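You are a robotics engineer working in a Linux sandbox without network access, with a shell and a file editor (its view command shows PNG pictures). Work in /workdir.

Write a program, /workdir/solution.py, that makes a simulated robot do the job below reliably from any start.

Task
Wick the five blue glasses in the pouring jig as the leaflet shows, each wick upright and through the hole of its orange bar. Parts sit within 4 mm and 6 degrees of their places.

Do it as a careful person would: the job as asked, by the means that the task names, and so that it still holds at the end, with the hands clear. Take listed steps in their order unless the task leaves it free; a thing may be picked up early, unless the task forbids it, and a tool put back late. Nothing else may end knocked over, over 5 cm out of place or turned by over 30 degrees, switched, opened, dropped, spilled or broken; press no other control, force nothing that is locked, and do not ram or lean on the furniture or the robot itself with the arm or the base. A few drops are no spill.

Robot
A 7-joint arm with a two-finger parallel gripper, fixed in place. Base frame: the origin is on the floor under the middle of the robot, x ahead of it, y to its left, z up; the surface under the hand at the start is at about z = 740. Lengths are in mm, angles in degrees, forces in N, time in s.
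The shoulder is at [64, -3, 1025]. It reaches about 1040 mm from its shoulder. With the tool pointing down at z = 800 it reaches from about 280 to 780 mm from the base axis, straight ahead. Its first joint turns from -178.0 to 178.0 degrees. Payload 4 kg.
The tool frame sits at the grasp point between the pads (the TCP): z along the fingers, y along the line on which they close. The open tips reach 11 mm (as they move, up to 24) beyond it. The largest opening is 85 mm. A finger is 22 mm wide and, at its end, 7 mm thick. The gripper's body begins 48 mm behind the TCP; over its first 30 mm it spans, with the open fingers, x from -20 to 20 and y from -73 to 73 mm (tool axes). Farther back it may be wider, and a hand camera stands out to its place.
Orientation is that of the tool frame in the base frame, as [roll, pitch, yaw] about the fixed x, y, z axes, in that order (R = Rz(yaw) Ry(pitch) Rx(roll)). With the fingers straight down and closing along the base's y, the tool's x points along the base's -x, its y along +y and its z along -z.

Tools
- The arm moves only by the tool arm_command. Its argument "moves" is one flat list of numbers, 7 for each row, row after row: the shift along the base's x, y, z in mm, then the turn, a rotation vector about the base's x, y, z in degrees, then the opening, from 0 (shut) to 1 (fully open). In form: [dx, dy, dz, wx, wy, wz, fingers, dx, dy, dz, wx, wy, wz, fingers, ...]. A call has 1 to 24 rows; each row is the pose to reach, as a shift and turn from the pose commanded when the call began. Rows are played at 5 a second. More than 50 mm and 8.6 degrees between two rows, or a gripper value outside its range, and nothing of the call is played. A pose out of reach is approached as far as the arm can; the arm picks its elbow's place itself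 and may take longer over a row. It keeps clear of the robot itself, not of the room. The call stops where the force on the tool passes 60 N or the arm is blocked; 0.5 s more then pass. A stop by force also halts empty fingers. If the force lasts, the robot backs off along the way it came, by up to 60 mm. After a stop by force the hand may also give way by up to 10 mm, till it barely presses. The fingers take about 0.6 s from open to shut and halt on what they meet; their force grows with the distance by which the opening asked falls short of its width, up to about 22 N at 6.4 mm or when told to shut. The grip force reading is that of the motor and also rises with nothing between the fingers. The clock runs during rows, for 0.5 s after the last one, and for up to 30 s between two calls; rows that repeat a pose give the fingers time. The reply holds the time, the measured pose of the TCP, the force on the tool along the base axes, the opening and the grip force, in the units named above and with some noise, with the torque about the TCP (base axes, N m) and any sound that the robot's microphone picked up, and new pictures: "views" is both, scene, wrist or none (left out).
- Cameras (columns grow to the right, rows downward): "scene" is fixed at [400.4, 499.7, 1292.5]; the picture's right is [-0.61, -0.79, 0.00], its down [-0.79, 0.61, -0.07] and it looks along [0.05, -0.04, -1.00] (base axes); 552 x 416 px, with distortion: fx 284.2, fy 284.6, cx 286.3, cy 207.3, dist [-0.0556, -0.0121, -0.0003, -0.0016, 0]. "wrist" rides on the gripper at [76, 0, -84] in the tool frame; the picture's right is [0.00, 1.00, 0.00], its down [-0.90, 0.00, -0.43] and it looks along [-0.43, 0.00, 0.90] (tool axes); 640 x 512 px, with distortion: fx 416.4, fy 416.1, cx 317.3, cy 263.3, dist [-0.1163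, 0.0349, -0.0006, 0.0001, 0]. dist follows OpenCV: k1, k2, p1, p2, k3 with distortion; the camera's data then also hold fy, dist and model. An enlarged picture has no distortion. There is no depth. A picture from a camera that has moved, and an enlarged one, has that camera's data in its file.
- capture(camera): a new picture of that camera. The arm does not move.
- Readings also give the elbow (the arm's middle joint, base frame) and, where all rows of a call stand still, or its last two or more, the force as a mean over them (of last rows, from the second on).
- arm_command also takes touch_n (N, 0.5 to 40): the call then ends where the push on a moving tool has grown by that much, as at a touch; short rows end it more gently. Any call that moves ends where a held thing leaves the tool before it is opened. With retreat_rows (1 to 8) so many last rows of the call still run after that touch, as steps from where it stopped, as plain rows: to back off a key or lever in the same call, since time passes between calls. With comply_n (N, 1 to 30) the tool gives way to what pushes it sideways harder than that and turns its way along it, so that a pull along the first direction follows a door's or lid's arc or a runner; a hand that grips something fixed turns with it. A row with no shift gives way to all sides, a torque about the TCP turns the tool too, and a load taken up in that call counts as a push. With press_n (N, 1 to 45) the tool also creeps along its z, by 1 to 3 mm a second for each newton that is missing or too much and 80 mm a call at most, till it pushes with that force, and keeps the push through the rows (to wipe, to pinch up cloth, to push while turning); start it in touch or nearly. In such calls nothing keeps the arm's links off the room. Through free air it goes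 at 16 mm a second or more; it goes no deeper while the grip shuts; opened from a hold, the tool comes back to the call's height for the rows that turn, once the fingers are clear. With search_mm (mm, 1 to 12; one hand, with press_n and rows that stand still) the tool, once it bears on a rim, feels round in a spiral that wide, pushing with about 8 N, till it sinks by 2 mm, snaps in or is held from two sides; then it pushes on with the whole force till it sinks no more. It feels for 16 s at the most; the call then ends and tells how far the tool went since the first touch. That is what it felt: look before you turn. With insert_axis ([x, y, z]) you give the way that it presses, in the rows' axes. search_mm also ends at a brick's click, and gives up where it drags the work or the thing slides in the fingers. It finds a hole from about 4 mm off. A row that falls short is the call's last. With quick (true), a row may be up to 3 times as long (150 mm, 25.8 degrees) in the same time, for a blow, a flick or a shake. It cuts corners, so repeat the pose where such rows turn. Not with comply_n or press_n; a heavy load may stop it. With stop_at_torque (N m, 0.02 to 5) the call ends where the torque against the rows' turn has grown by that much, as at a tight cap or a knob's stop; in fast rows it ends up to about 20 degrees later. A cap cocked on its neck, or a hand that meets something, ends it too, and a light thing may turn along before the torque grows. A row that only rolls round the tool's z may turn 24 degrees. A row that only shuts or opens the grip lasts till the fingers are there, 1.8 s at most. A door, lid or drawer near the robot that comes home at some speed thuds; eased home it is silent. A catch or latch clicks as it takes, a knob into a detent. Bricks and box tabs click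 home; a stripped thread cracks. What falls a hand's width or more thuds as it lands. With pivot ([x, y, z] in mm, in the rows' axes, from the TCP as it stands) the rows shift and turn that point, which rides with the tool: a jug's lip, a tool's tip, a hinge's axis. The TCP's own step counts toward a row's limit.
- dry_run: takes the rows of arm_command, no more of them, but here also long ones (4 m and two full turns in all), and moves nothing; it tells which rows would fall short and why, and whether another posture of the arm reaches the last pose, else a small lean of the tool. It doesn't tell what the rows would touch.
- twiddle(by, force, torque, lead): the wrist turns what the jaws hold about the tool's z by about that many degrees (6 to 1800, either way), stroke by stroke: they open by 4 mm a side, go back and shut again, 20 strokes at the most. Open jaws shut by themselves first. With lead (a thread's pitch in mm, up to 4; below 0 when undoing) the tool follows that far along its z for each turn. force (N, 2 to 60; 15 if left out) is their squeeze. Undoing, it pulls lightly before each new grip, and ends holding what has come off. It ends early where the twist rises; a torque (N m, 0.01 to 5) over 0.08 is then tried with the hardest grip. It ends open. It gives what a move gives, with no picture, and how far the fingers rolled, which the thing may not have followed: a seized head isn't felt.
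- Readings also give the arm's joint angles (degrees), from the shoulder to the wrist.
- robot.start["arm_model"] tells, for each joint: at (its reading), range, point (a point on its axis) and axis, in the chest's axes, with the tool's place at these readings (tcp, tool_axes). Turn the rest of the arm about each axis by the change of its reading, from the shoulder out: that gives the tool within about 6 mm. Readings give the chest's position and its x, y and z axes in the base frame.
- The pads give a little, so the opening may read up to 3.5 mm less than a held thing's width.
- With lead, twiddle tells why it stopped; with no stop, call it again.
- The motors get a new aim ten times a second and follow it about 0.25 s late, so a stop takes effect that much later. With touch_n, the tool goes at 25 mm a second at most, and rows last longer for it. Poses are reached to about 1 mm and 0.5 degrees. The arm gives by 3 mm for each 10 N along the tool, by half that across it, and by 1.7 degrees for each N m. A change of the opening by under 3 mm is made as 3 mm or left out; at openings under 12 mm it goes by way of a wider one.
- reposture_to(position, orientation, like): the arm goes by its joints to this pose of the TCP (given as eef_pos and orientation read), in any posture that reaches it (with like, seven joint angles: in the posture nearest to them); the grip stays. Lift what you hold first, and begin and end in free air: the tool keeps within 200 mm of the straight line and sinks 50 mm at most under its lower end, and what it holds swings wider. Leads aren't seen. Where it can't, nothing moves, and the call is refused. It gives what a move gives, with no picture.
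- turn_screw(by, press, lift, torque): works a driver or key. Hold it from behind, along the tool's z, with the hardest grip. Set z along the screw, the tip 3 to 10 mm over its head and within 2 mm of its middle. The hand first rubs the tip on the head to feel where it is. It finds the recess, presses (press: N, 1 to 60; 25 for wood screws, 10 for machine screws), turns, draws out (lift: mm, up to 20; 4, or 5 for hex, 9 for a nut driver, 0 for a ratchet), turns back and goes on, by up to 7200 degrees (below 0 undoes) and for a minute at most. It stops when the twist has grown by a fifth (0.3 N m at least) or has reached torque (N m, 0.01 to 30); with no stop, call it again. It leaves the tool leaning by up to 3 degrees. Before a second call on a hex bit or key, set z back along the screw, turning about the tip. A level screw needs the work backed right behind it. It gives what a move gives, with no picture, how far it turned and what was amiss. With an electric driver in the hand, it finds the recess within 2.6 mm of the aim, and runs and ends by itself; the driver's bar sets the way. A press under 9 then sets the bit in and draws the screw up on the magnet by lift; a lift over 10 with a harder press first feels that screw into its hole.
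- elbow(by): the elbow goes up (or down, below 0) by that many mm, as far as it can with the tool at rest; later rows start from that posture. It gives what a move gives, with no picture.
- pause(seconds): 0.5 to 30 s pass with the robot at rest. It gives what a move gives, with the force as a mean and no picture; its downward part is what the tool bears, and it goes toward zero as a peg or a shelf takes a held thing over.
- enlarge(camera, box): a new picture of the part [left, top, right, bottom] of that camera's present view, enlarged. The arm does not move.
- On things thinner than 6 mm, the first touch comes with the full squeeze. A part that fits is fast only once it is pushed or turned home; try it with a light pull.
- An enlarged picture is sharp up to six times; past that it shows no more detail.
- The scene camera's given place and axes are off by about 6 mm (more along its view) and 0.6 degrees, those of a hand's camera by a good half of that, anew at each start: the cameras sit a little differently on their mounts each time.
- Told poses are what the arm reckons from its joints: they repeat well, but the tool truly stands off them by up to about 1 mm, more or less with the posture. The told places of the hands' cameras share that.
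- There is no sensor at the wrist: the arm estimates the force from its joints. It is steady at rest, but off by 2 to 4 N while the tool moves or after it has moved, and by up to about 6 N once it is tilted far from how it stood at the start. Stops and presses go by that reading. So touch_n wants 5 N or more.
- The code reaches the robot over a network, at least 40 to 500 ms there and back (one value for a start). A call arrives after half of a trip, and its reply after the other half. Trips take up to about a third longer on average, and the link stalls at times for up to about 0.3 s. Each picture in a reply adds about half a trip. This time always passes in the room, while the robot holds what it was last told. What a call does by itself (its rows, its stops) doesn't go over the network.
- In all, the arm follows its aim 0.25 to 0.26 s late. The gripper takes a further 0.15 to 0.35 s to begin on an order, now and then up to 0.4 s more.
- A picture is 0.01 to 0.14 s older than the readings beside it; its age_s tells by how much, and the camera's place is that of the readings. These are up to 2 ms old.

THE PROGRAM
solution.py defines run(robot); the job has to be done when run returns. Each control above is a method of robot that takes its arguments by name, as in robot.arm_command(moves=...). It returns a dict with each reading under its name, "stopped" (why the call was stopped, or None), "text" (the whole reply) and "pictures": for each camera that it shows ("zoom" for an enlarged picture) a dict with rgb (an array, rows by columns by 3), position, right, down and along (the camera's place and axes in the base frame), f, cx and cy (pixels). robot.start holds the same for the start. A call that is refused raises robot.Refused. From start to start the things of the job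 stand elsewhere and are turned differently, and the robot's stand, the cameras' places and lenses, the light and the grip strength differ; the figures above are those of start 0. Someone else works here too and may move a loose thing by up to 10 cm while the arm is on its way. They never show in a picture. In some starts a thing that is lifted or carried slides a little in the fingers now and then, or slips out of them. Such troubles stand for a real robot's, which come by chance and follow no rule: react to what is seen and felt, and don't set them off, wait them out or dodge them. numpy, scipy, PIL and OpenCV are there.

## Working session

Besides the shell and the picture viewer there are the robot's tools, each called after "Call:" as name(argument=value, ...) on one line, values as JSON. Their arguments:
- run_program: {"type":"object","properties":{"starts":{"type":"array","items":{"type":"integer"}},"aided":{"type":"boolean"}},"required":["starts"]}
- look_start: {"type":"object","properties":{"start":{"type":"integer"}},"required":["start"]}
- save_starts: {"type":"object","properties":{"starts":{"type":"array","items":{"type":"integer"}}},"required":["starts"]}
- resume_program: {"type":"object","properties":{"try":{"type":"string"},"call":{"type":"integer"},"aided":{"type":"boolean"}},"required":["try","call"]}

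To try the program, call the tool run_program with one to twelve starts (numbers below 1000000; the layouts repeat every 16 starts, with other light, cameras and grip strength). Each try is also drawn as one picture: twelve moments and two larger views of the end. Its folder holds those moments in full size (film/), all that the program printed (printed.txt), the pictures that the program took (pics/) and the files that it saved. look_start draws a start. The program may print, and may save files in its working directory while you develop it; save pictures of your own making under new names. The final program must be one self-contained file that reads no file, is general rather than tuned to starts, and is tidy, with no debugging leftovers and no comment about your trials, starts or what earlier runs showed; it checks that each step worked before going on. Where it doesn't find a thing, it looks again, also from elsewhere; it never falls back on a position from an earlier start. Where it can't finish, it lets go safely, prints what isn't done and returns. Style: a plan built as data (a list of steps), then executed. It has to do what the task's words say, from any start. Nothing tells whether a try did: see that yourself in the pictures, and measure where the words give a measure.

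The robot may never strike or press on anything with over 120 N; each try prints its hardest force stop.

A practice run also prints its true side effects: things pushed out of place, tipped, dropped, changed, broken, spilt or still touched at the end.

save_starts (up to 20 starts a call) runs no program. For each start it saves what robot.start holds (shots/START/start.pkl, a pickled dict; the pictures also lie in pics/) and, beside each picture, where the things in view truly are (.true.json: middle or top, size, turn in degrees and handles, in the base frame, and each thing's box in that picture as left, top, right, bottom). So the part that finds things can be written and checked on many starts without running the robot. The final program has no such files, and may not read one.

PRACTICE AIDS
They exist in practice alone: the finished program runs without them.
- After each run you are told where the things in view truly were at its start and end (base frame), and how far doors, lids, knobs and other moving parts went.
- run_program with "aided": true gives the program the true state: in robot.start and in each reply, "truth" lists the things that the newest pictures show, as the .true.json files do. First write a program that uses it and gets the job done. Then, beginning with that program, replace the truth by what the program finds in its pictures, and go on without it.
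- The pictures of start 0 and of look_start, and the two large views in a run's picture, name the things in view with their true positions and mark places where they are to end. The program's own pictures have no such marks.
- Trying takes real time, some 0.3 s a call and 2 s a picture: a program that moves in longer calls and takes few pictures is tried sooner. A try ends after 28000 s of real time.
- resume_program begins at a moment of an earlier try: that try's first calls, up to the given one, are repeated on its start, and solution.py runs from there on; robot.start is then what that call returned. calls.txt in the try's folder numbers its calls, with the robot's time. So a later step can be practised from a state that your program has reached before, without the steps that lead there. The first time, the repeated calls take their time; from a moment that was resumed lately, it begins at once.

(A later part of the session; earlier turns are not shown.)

View /workdir/pics/end_023_0.png

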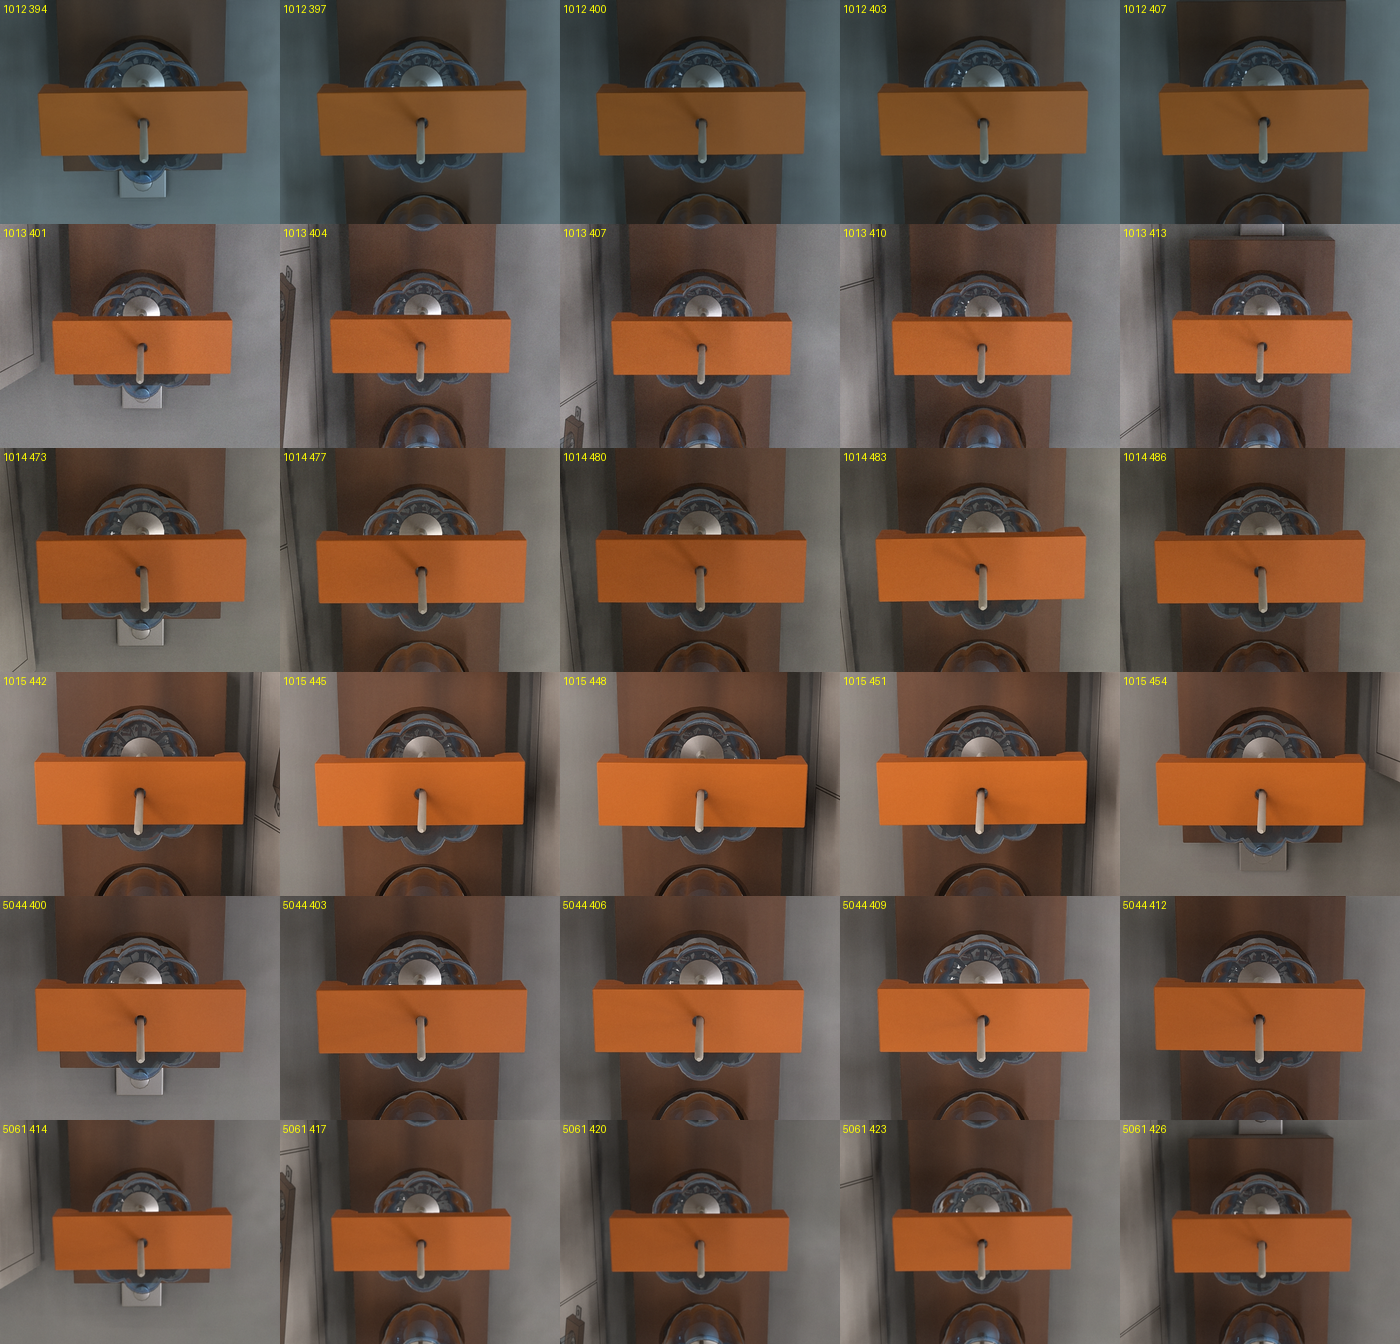

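View /workdir/pics/end_023_1.png

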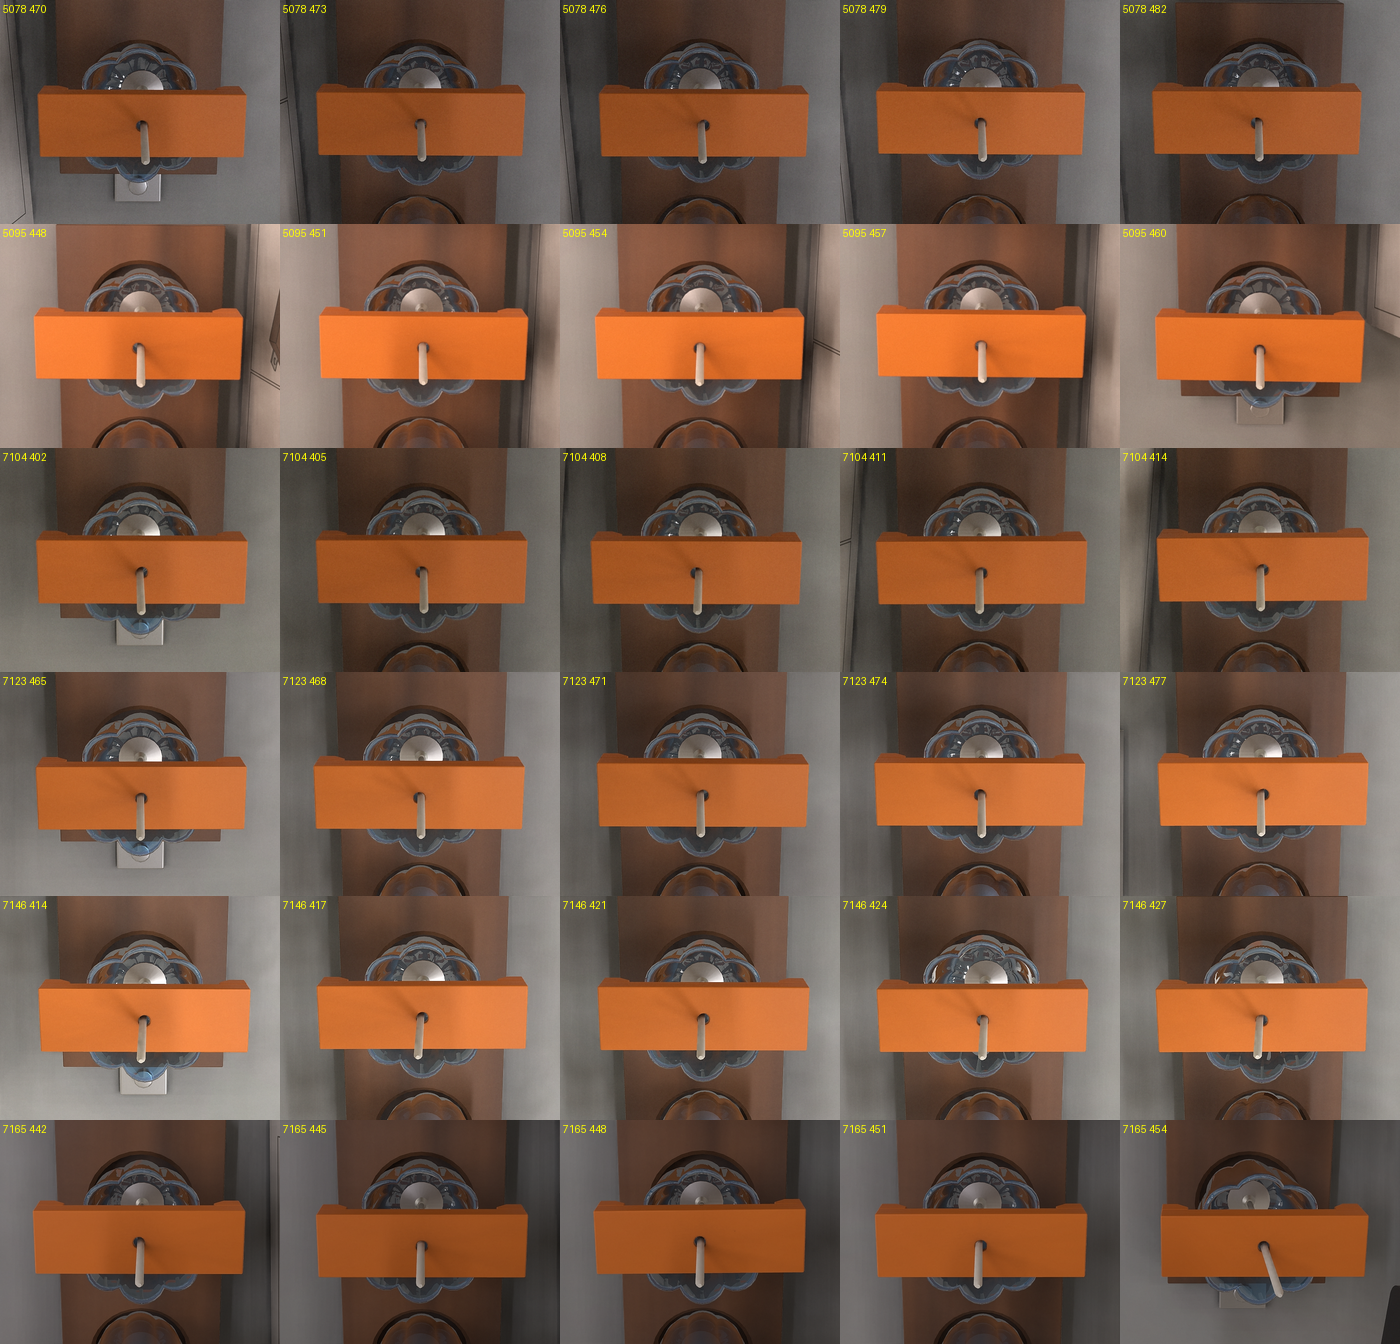

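View /workdir/pics/mishaps.png

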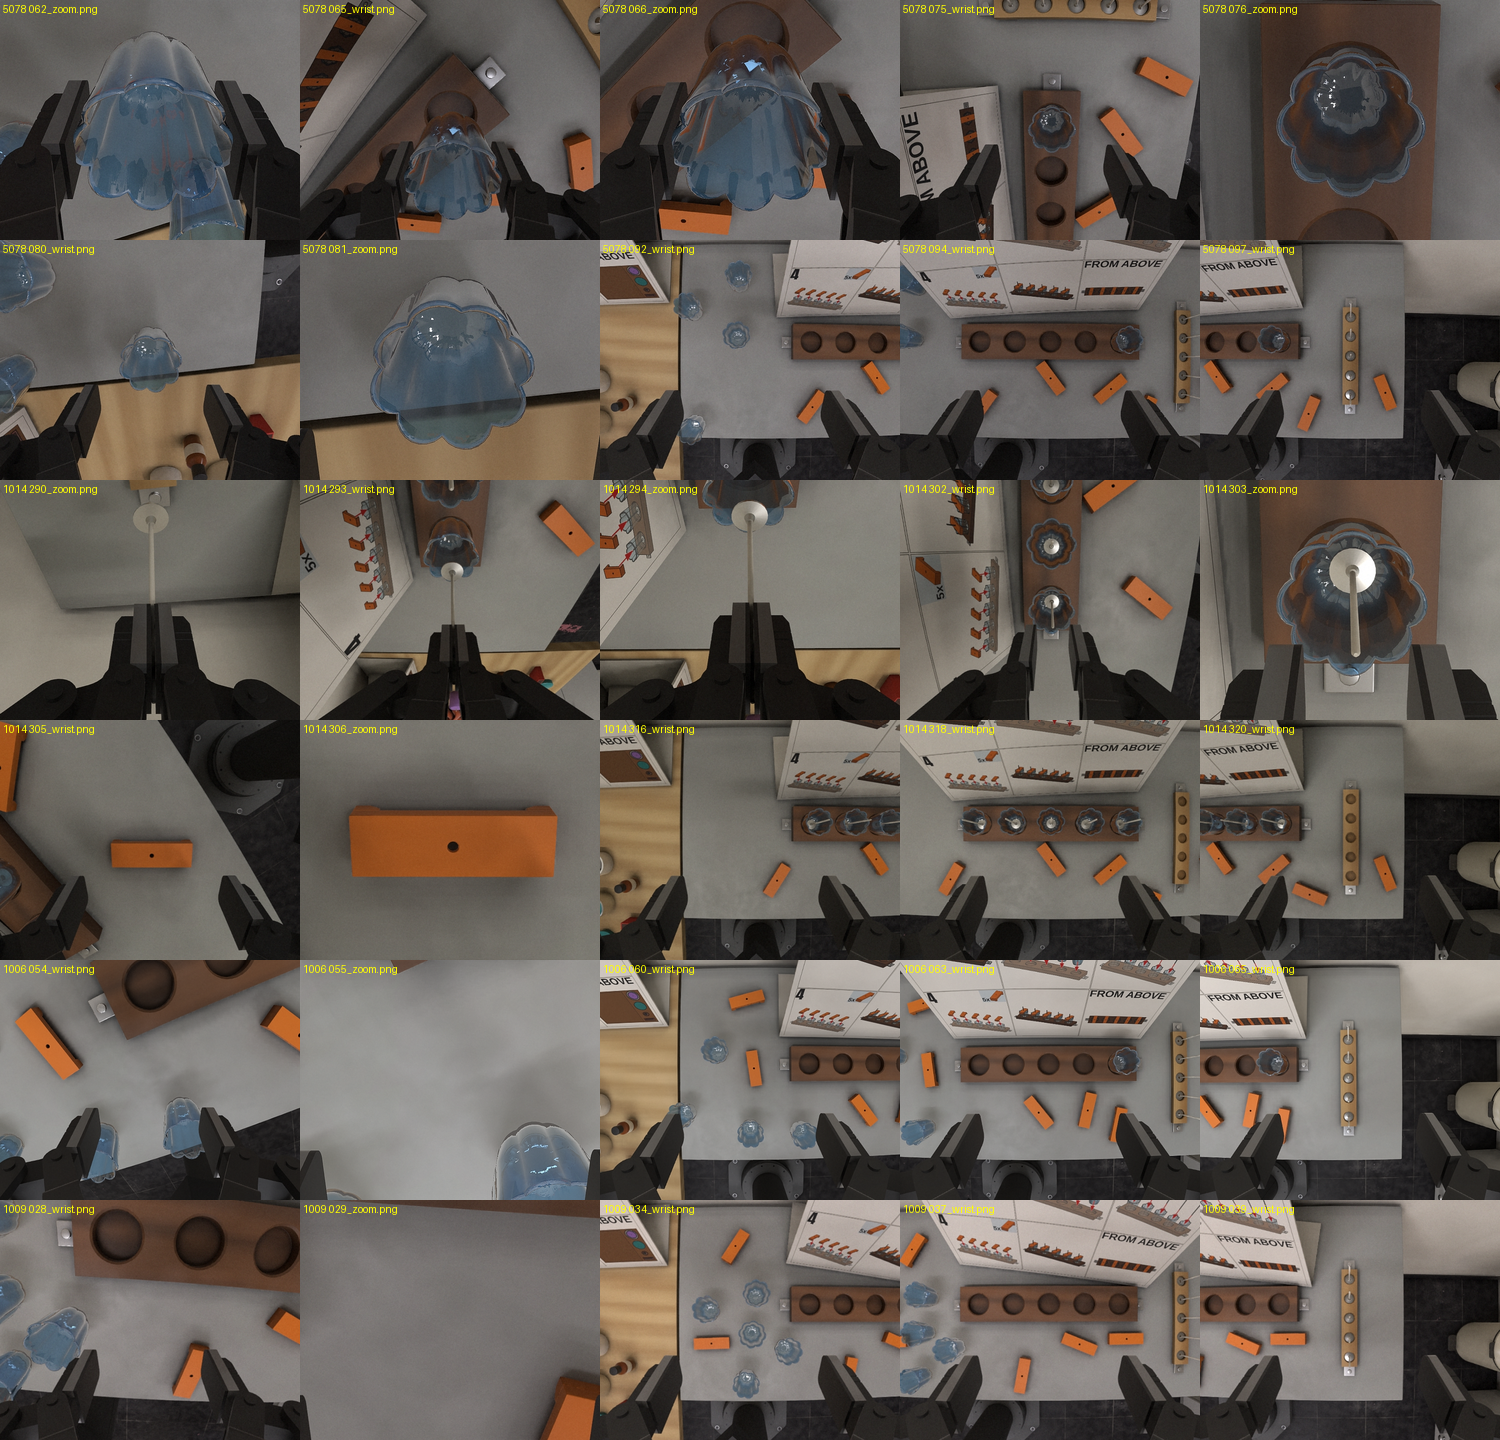

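```bash
cd /workdir && md5sum solution.py runs/022_start1000/solution.py runs/023_start7165/solution.py; grep -n "#" solution.py | grep -v -- "-----" | cut -c1-170; grep -n "print(" solution.py
```

```text
17bacac14e6f4dce63559f2ac89e2b0f  solution.py
17bacac14e6f4dce63559f2ac89e2b0f  runs/022_start1000/solution.py
17bacac14e6f4dce63559f2ac89e2b0f  runs/023_start7165/solution.py
17:# The parts.
28:TOPPLED = 45.0  # A part that tilts by more than this counts as lying.
31:# The robot.
300:    # A colour contrast peaks a little on the darker side; the plain colours show where the edge is.
699:    # A small tilt is hard to tell from noise, so it counts only where the part would not fit without it.
986:BACK_ROOM = 245.0  # The hand stays this near behind the jig, for the table stands at a wall.
1045:        # The tool stands back far enough for its fingertips to clear the table, before and after.
1159:        # Nothing is known about what stands beyond the outermost parts, so the hand keeps near them.
1738:            print(f"{step.title}: {mishap}")
1748:        print("Done.")
1754:            print(f"while giving up: {mishap}")
1755:    print("Not done:", "; ".join(step.title for step in undone))
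```

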